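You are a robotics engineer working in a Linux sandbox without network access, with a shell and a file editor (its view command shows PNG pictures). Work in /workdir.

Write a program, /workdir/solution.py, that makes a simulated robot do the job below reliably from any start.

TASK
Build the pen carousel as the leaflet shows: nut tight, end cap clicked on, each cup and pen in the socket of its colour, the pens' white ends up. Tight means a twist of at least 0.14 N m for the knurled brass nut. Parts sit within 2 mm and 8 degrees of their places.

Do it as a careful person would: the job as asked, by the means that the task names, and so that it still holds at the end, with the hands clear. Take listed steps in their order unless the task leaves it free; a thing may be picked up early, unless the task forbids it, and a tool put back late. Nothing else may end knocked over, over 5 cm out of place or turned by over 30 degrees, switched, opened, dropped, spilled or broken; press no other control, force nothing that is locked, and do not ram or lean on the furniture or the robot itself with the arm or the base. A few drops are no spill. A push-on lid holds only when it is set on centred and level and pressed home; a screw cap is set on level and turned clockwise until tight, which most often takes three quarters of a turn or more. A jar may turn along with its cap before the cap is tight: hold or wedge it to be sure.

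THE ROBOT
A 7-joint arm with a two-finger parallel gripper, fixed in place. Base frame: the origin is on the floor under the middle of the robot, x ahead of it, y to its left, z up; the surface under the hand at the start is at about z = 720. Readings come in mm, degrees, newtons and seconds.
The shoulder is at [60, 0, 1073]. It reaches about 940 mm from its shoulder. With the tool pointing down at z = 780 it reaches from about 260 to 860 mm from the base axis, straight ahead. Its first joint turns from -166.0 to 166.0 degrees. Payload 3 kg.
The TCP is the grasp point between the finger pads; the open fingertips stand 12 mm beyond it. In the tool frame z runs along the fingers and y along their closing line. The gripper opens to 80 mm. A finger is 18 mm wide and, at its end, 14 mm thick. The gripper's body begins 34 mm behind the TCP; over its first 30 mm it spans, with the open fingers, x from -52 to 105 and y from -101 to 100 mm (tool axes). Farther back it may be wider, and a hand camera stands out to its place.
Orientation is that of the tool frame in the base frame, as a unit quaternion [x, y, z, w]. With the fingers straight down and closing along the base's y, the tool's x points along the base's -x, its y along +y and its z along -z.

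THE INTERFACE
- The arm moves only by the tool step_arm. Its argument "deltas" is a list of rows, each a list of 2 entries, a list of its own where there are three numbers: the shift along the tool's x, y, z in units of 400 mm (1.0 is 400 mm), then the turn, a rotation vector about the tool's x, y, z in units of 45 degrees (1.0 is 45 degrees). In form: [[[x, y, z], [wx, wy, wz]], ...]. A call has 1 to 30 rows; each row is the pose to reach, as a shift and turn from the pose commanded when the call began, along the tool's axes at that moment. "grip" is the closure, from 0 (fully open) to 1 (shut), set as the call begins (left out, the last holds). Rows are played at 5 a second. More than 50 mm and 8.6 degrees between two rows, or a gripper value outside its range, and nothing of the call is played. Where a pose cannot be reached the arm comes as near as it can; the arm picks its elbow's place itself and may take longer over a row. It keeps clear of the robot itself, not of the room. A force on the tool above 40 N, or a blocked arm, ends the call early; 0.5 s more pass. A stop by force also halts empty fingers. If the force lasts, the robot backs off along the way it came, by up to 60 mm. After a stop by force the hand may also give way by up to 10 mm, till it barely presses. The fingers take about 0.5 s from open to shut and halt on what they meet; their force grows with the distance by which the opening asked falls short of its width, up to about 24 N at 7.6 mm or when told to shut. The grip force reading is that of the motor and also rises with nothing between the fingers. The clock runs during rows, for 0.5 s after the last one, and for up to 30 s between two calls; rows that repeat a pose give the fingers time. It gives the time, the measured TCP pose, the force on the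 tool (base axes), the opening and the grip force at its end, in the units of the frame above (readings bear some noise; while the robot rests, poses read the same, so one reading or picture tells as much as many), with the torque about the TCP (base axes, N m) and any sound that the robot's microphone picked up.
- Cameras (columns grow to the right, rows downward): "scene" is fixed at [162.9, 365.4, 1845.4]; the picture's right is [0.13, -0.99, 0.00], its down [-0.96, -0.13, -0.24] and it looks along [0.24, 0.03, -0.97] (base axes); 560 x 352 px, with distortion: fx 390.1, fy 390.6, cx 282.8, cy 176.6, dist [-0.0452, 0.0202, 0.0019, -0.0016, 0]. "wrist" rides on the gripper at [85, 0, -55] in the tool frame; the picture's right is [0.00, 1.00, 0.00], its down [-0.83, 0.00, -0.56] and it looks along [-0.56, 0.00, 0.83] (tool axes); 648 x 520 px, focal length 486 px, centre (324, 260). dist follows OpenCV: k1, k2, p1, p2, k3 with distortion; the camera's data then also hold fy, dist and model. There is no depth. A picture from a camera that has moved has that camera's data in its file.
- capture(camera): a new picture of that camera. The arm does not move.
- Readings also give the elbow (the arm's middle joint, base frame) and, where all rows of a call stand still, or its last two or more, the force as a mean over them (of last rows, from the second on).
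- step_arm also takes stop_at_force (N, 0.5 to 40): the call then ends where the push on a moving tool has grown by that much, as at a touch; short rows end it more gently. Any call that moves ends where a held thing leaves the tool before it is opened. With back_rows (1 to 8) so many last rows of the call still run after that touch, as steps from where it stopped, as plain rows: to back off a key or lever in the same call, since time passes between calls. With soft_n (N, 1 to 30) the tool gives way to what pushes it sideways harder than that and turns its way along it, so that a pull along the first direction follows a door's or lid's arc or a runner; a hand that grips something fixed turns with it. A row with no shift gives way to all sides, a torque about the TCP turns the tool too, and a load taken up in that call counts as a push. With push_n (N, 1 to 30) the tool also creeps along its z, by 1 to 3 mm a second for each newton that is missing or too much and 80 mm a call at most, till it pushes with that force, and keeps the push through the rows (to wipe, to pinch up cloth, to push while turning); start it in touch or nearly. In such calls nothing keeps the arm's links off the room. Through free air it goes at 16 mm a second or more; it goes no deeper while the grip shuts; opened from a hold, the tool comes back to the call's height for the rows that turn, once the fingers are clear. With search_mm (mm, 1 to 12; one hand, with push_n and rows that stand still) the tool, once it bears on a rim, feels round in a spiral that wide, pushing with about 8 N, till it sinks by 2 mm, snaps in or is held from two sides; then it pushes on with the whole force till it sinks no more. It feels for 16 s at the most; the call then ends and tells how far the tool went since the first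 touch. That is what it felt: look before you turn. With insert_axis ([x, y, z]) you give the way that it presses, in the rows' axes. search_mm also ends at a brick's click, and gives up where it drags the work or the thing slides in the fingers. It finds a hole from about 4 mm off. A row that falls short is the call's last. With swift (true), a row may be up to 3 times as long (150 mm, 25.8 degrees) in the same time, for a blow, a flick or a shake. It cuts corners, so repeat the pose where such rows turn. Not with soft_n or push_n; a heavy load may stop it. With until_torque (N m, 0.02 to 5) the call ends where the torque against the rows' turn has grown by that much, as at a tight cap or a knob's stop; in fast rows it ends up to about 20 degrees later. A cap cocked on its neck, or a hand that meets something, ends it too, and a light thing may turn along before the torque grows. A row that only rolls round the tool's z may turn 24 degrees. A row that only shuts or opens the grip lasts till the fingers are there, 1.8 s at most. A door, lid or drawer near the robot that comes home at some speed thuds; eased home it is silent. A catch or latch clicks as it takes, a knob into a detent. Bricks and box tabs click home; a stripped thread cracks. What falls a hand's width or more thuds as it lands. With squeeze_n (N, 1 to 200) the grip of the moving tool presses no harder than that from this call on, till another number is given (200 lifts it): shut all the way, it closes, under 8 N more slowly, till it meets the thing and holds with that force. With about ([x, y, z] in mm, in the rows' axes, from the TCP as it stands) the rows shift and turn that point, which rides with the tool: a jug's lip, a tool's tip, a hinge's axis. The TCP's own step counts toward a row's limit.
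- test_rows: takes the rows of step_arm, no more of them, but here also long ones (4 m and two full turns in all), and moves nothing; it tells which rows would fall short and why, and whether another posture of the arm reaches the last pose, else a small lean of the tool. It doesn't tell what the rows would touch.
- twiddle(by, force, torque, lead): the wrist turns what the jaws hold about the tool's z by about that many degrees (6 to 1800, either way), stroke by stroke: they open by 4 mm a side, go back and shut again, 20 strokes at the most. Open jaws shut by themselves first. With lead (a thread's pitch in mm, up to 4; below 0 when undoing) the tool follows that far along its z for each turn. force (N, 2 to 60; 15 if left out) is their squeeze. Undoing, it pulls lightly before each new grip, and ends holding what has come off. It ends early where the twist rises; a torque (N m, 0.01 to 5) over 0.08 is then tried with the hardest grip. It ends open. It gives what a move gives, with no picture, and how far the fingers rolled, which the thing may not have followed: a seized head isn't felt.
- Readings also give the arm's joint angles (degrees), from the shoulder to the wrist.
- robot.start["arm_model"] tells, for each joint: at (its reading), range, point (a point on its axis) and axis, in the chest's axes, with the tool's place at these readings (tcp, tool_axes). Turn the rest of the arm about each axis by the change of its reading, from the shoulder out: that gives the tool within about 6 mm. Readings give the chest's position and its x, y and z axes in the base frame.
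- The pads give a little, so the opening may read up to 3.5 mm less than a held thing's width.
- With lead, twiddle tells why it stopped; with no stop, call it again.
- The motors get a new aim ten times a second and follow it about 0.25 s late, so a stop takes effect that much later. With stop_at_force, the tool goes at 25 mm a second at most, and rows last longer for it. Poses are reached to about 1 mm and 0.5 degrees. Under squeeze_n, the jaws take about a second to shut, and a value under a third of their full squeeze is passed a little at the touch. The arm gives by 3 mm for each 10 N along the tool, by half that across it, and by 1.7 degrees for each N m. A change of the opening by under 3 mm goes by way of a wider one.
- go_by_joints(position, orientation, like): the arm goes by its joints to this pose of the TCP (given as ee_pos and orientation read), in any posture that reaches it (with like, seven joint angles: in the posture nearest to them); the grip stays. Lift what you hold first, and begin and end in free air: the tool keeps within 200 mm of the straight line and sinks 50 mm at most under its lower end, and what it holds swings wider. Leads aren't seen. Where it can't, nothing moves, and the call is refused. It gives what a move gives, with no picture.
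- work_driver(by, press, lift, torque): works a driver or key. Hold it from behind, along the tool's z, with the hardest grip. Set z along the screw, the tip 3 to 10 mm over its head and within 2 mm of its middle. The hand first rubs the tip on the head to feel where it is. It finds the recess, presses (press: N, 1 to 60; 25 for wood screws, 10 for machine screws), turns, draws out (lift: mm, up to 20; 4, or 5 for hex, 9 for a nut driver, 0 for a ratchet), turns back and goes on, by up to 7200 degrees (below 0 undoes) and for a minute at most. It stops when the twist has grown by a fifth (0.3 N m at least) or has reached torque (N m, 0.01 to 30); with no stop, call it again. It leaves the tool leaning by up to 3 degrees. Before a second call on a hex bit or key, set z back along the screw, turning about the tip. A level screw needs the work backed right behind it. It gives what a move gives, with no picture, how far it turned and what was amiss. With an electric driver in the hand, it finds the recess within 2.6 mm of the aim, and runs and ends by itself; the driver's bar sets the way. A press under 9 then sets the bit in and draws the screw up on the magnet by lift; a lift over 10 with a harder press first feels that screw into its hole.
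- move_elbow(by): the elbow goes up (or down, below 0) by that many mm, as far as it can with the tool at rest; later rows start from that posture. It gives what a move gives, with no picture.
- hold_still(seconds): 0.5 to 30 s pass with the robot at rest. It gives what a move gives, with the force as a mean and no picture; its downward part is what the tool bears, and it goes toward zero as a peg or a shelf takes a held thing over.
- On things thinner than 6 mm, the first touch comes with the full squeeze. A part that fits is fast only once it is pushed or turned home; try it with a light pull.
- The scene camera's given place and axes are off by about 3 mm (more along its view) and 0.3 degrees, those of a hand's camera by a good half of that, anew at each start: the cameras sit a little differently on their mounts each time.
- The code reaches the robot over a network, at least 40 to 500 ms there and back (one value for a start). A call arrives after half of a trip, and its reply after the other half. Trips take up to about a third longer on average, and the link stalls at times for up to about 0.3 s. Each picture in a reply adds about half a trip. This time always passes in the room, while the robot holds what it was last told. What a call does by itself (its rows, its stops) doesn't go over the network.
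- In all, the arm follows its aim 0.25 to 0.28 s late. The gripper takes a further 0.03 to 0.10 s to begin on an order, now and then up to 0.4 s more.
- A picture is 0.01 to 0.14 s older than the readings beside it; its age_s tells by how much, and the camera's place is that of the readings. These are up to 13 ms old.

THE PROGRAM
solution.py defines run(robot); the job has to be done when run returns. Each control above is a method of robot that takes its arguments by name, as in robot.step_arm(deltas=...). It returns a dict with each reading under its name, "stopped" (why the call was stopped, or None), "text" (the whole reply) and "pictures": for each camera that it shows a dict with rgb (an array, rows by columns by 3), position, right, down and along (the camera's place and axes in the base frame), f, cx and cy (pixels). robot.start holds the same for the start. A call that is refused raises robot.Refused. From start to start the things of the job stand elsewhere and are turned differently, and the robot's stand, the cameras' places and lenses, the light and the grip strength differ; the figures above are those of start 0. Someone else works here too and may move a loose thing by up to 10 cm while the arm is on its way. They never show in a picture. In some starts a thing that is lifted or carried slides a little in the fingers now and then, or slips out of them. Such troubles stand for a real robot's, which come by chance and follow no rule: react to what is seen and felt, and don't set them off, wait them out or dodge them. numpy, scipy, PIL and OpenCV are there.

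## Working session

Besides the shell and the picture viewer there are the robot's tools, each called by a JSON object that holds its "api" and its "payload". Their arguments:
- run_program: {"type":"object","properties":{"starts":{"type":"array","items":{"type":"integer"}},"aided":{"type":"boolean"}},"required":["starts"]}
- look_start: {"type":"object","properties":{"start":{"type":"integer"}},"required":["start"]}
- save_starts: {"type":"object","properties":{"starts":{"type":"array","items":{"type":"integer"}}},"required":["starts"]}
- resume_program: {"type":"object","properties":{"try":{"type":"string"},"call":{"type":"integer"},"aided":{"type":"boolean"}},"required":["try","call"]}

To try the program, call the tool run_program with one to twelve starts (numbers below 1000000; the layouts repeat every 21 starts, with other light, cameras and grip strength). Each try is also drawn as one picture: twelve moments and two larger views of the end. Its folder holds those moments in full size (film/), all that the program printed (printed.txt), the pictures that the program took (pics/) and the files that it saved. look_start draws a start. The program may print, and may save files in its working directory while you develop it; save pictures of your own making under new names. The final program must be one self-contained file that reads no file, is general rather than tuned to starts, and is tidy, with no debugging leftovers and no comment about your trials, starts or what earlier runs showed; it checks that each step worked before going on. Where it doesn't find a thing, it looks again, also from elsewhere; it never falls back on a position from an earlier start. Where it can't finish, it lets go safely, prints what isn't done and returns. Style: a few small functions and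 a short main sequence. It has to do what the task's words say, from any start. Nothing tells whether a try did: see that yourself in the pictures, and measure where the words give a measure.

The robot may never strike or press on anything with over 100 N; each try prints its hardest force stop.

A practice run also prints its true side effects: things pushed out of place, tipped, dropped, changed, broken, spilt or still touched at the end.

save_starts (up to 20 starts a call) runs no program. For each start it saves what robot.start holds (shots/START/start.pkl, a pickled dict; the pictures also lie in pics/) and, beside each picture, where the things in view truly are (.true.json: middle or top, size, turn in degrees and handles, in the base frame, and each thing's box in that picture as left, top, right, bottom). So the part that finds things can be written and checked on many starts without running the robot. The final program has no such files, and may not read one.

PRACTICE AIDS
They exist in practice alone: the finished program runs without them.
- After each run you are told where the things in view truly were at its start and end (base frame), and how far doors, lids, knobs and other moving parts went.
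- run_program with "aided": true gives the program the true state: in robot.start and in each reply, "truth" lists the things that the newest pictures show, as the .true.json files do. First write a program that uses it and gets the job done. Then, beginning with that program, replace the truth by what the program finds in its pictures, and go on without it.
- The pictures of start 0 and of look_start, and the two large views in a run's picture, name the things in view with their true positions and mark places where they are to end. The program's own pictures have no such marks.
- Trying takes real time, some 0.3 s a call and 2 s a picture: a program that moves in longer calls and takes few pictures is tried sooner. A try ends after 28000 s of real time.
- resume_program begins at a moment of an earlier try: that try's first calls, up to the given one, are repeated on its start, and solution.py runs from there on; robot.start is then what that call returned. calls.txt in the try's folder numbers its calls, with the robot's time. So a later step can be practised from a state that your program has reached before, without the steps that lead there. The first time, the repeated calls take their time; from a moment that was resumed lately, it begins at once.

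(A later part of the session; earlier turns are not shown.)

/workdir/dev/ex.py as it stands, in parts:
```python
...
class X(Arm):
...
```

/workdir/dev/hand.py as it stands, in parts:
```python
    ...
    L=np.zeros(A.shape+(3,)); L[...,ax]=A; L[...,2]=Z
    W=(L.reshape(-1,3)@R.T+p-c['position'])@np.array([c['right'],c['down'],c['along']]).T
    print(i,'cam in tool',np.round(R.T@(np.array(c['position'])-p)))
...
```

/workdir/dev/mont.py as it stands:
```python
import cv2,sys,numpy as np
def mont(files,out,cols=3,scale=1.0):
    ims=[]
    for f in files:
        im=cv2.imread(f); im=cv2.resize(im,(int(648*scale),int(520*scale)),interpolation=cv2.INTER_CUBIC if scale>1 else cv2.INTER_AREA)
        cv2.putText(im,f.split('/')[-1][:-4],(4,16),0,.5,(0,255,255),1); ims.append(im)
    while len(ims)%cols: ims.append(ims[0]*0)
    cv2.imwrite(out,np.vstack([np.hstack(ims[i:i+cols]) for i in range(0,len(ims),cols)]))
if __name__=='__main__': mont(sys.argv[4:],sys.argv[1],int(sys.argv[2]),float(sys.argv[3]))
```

View /workdir/v/a.png

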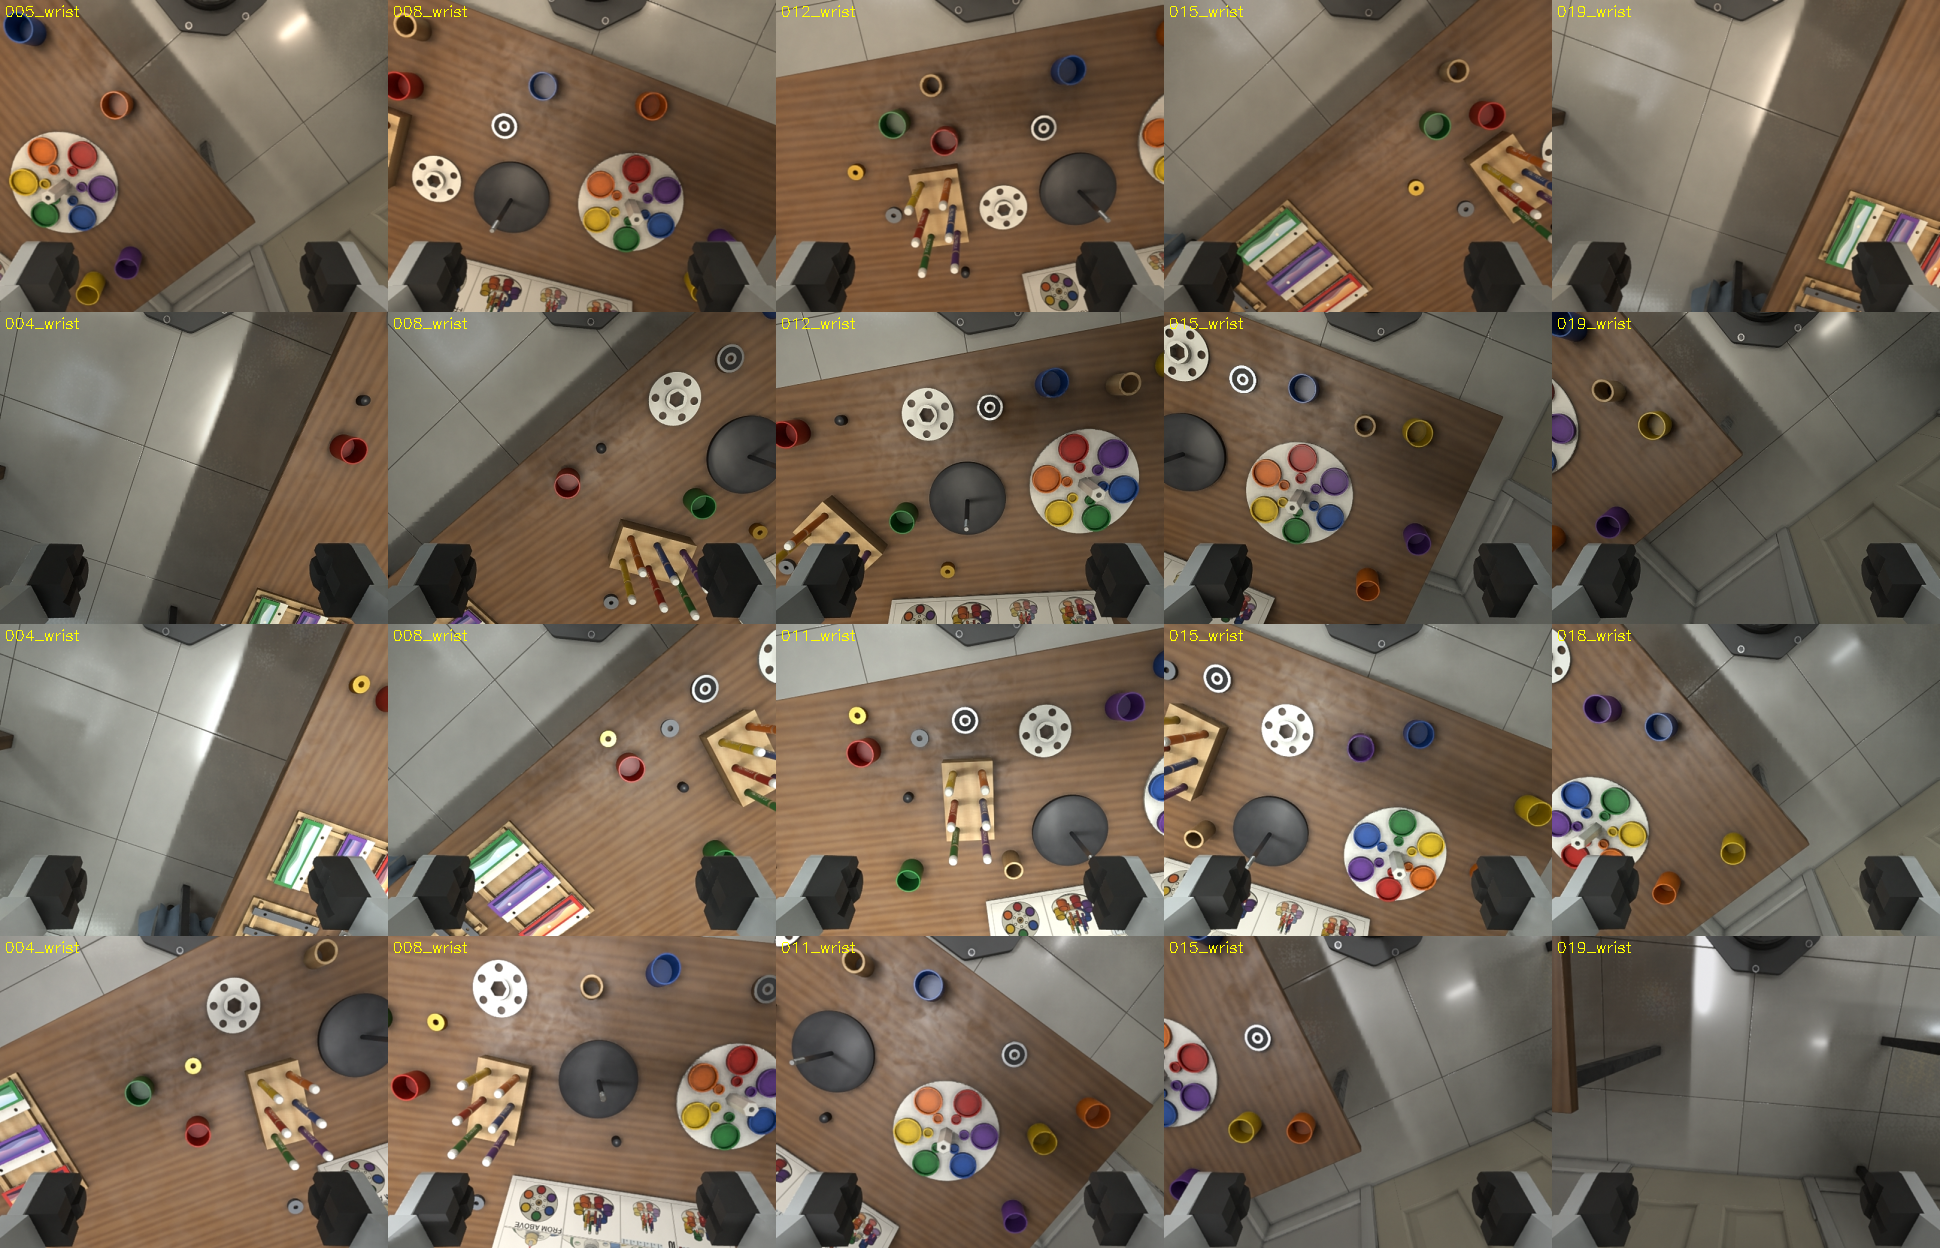

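```bash
cd /workdir; cat > dev/ortho.py <<'E'
import cv2,json,numpy as np,glob,sys
T=[]
for s in range(1,12):
    fs=sorted(glob.glob(f'runs/011_start{s}/pics/*wrist.png'))[1:]
    k=.52; X,Y=np.meshgrid(np.arange(-150,1000,1/k),np.arange(950,-600,-1/k)); best=np.full(X.shape,9.); out=np.zeros(X.shape+(3,),np.uint8)
    for f in fs:
        c=json.load(open(f[:-4]+'.json')); q=(np.dstack([X,Y,X*0+730])-c['position'])@np.array([c['right'],c['down'],c['along']]).T
        u=(c['f']*q[...,0]/q[...,2]+c['cx']).astype(np.float32); v=(c['f']*q[...,1]/q[...,2]+c['cy']).astype(np.float32)
        ok=(u>0)&(u<647)&(v>0)&(v<519)&~((v>378)&(abs(u-322)>170)); d=np.where(ok,abs(u-324)/1000,9); m=d<best; best[m]=d[m]
        out[m]=cv2.remap(cv2.imread(f),u,v,cv2.INTER_LINEAR)[m]
    cv2.putText(out,str(s),(5,25),0,.9,(0,255,255),2); T.append(out)
T.append(T[0]*0)
cv2.imwrite('v/a.png',np.vstack([np.hstack(T[:3]),np.hstack(T[3:6])]));cv2.imwrite('v/b.png',np.vstack([np.hstack(T[6:9]),np.hstack(T[9:])]))
E
python3 dev/ortho.py
```

```text
(no output)
```

View /workdir/v/a.png

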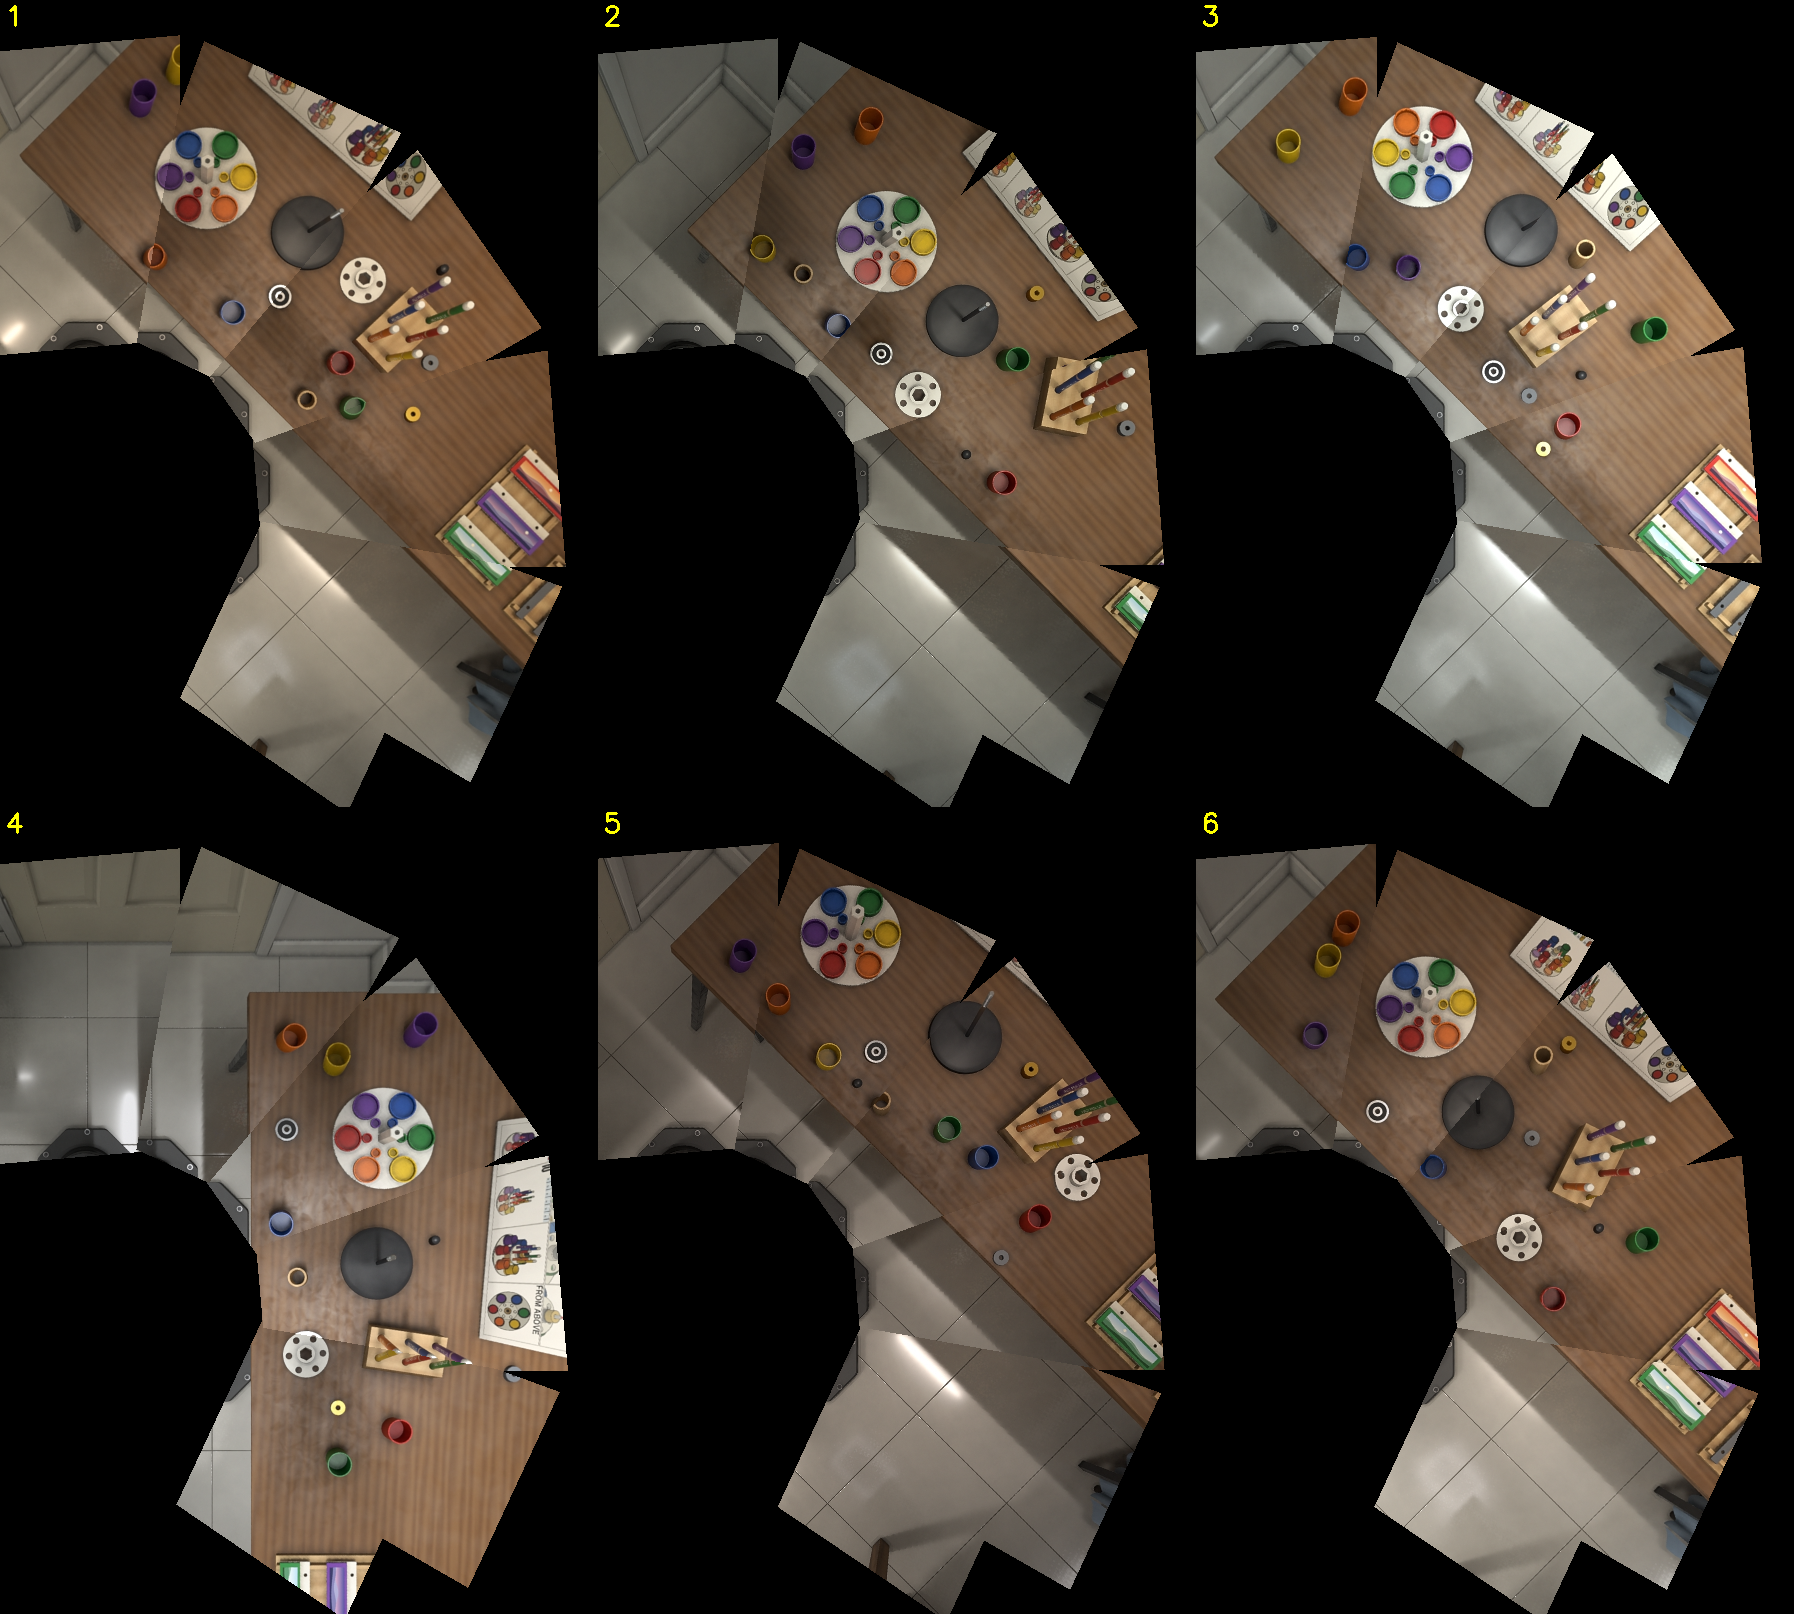

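View /workdir/v/b.png

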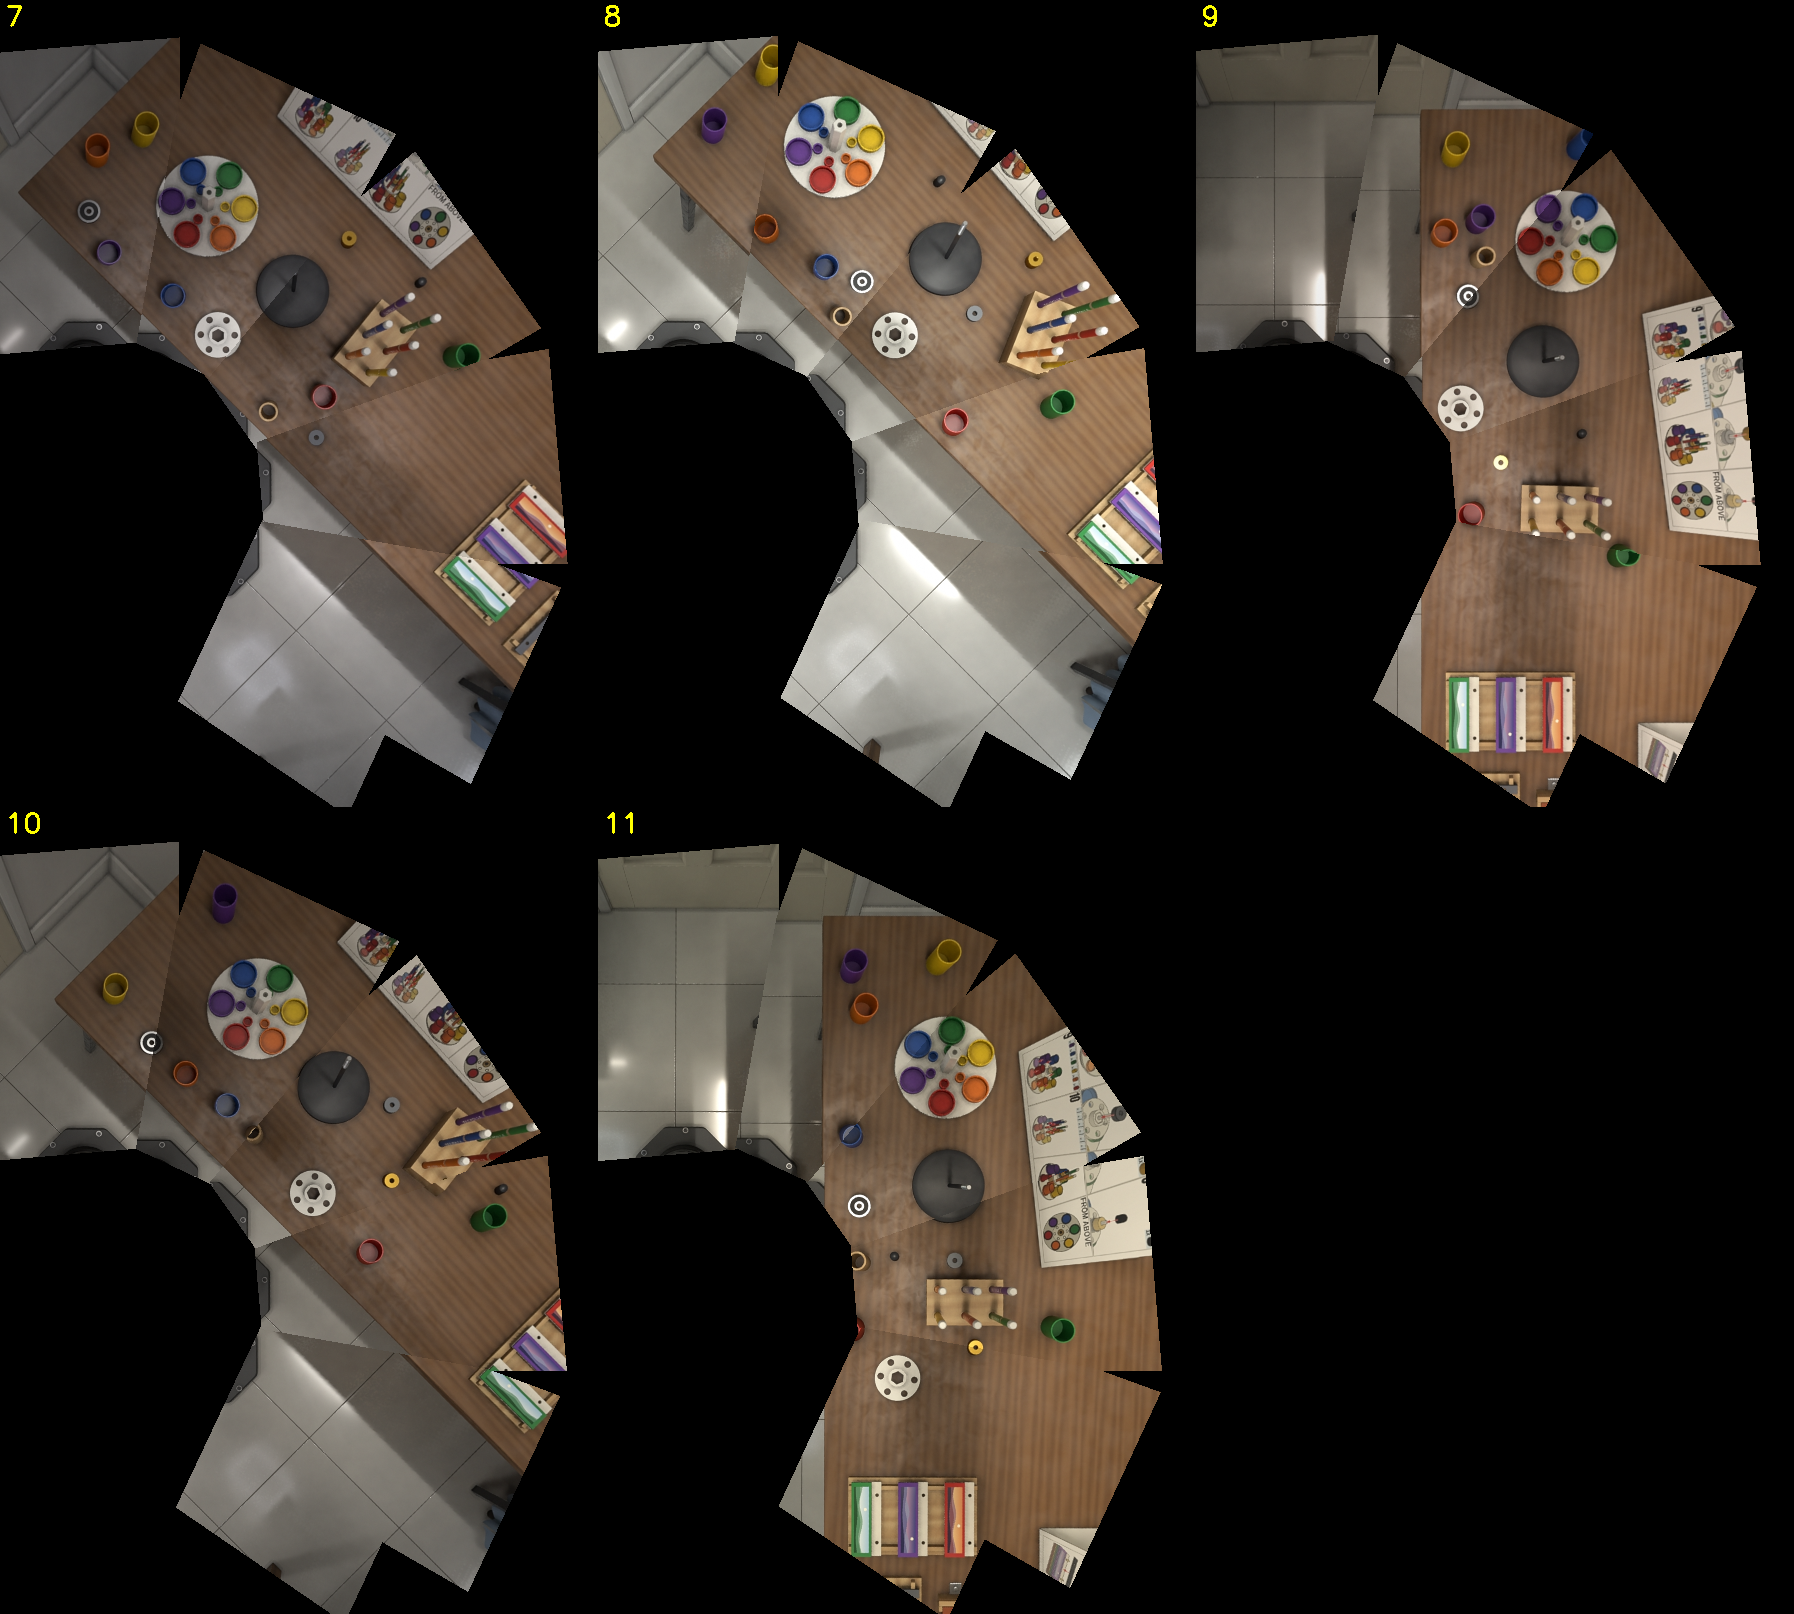

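```bash
cd /workdir; head -c 900 runs/011_start1/calls.txt; ls runs/011_start1; python3 - <<'E'
import json,glob
t=json.load(open(glob.glob('shots/1/pics/*scene.true.json')[0]))
print(json.dumps(t)[:900])
E
cat > dev/col.py <<'E'
import cv2,json,numpy as np,glob
def truth(s):
    out={}
    for f in glob.glob(f'/workdir/shots/{s}/pics/*.true.json'):
        t=json.load(open(f)); t=t['things'] if isinstance(t,dict) else t
        for o in t: out[o['name']]=o
    return out
if __name__=='__main__':
    print({k:v.get('middle',v.get('top')) for k,v in truth(1).items()})
E
python3 dev/col.py
```

```text
1 1.3 s step_arm
2 4.6 s step_arm
3 5.4 s step_arm
4 5.4 s capture
5 7.4 s step_arm
6 8.1 s step_arm
7 8.2 s capture
8 10.0 s step_arm
9 10.8 s step_arm
10 10.8 s capture
11 13.5 s step_arm
12 15.0 s step_arm
13 15.1 s capture
14 16.9 s step_arm
15 17.7 s step_arm
16 18.0 s capture
calls.txt
film
film.png
pics
printed.txt
solution.py
{"time_s": 0.0, "things": [{"name": "carousel foot", "centre": [439.0, 506.0, 784.0], "size": [140.0, 140.0, 128.0], "yaw": -43.0, "tilt": 0, "foot_top_z": [720.0, 848.0], "box": [267, 113, 312, 156]}, {"name": "sealed bearing", "centre": [385.0, 382.0, 725.0], "size": [44.0, 44.0, 10.0], "yaw": -50.0, "tilt": 0, "foot_top_z": [720.0, 730.0], "box": [289, 167, 304, 182]}, {"name": "carousel turntable", "centre": [244.0, 611.0, 754.0], "size": [197.0, 197.0, 68.0], "yaw": -30.0, "tilt": 0, "foot_top_z": [720.0, 788.0], "box": [189, 110, 251, 170]}, {"name": "wooden sleeve", "centre": [435.0, 187.0, 743.0], "size": [34.0, 34.0, 46.0], "yaw": -31.0, "tilt": 0, "foot_top_z": [720.0, 766.0], "box": [340, 212, 354, 225]}, {"name": "pen ring", "centre": [546.0, 415.0, 728.0], "size": [88.0, 87.0, 16.0], "yaw": 138.0, "tilt": 0, "foot_top_z": [720.0, 736.0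], "box": [319, 126, 347, 153]}, {"name"
{'carousel foot': None, 'sealed bearing': None, 'carousel turntable': None, 'wooden sleeve': None, 'pen ring': None, 'nylon collar': None, 'red clip cup': None, 'red felt pen': None, 'orange clip cup': None, 'orange felt pen': None, 'yellow clip cup': None, 'yellow felt pen': None, 'green clip cup': None, 'green felt pen': None, 'blue clip cup': None, 'blue felt pen': None}
```

```bash
cd /workdir; cat >> dev/col.py <<'E'
def hsv(c):
    c=np.array(c,np.float32).reshape(-1,1,3)/255; return cv2.cvtColor(c,cv2.COLOR_RGB2HSV).reshape(-1,3)
def proj(c,P):
    q=(P-c['position'])@np.array([c['right'],c['down'],c['along']]).T; return c['f']*q[:,:2]/q[:,2:]+[c['cx'],c['cy']]
def samp(im,c,xy,z,r0,r1):
    a=np.linspace(0,6.28,60); P=np.vstack([np.c_[xy[0]+r*np.cos(a),xy[1]+r*np.sin(a),z+0*a] for r in np.linspace(r0,r1,4)]); uv=proj(c,P)
    if uv.min()<3 or uv[:,0].max()>644 or uv[:,1].max()>376: return None
    return im[uv[:,1].round().astype(int),uv[:,0].round().astype(int)]
if __name__=='__main__':
  for s in range(1,12):
    t=truth(s); out={}
    for f in sorted(glob.glob(f'runs/011_start{s}/pics/*wrist.png'))[1:]:
        c=json.load(open(f[:-4]+'.json')); im=cv2.imread(f)[...,::-1]
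        h=hsv(im[::4,::4]); m=(h[:,0]>10)&(h[:,0]<40)&(h[:,1]>.3)&(h[:,1]<.7)
        if m.mean()>.3: out.setdefault('table',[]).append(np.median(im[::4,::4].reshape(-1,3)[m],0))
        for n,z,r0,r1 in (('carousel foot',730,20,60),('pen ring',726,40,42),('nylon collar',729,7,13),('wooden sleeve',766,14.5,15.5),('red clip cup',762,8,20),('orange clip cup',762,8,20),('yellow clip cup',762,8,20),('green clip cup',762,8,20),('blue clip cup',762,8,20)):
            if n in t:
                p=samp(im,c,t[n]['centre'],z,r0,r1)
                if p is not None: out.setdefault(n,[]).append(np.median(p,0))
    print(s,' | '.join(n.split()[-1 if 'cup' not in n else 0][:5]+' '+','.join('%d/%d/%d'%(h[0],h[1]*100,h[2]*255) for h in hsv(v)[:2]) for n,v in sorted(out.items())))
E
python3 dev/col.py | tail -11
```

```text
1 blue 220/83/50,281/4/100 | foot 31/16/64 | green 95/32/70,88/30/81 | colla 35/11/129,35/12/118 | orang 17/53/116,17/74/90 | ring 37/19/251 | red 7/55/101,5/71/87 | table 27/46/112,26/49/112 | sleev 33/47/188,31/50/136
2 blue 226/46/49,204/3/81 | foot 44/5/67 | green 125/79/39,124/78/46 | ring 45/11/196,46/10/222 | red 0/95/65,7/48/96 | table 28/45/110,29/45/108 | sleev 28/47/53,31/36/82 | yello 41/77/71,39/57/77
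3 blue 222/44/77,207/14/84 | colla 202/4/162,197/4/150 | ring 65/5/203,59/0/255 | red 3/33/152,3/64/107 | table 28/40/147,28/38/146 | sleev 30/48/139
4 foot 240/1/72,225/2/79 | green 130/21/95 | orang 23/92/82,20/82/88 | ring 44/4/207,0/0/255 | red 0/55/127,2/94/85 | table 27/40/135,26/39/143 | sleev 34/37/175,33/30/229 | yello 43/95/72,45/97/85
5 blue 219/87/49,230/33/65 | green 123/79/31,100/24/70 | colla 8/6/115,9/5/106 | orang 17/86/70,19/96/60 | red 2/96/57 | table 25/47/94,24/46/94 | sleev 29/42/147,29/40/152 | yello 43/98/80,37/52/94
6 blue 231/25/71,230/35/63 | foot 27/11/68,18/13/47 | green 125/78/41 | colla 25/5/121,22/7/109 | ring 33/13/230,35/15/192 | red 3/94/76,7/50/92 | table 26/46/82,26/46/100 | sleev 32/42/197
7 blue 220/73/53,228/33/75 | foot 269/3/50,269/3/59 | colla 232/5/136,228/5/98 | orang 19/98/58 | ring 28/5/169,26/4/204 | red 0/42/102,0/35/111 | table 24/39/105,24/40/101 | sleev 30/37/145,32/33/181
8 blue 218/79/62,224/34/100 | foot 59/1/78 | colla 192/3/148,179/1/159 | orang 17/68/96,17/76/85 | ring 59/2/255,50/7/220 | red 2/56/98,6/33/158 | table 28/42/130,27/42/138 | sleev 34/32/217,33/39/155
9 foot 29/7/52,17/7/64 | green 126/66/60,116/64/55 | orang 19/97/83,17/64/114 | ring 36/10/228 | red 5/46/139 | table 25/46/130,25/45/129 | sleev 31/44/114,31/42/154
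10 blue 222/54/41,228/17/86 | foot 29/3/57,29/4/48 | colla 120/0/100,0/0/90 | orang 17/60/74,20/69/73 | ring 41/10/193,40/9/191 | red 6/39/110,4/85/67 | table 26/44/100,27/43/97 | sleev 32/41/113,34/35/154 | yello 41/98/52,43/89/71
11 blue 225/36/69,229/10/82 | foot 35/9/54,34/10/67 | green 127/75/45 | colla 39/7/114,46/8/108 | orang 22/97/81,22/91/87 | ring 43/14/227,44/13/251 | table 28/47/119,28/47/124
```

```bash
cd /workdir; python3 dev/mont.py v/a.png 2 1.4 $(ls runs/011_start5/pics/*wrist.png | sed -n 3,4p) $(ls runs/011_start6/pics/*wrist.png | sed -n 4p) $(ls runs/011_start8/pics/*wrist.png | sed -n 4p)
```

```text
(no output)
```

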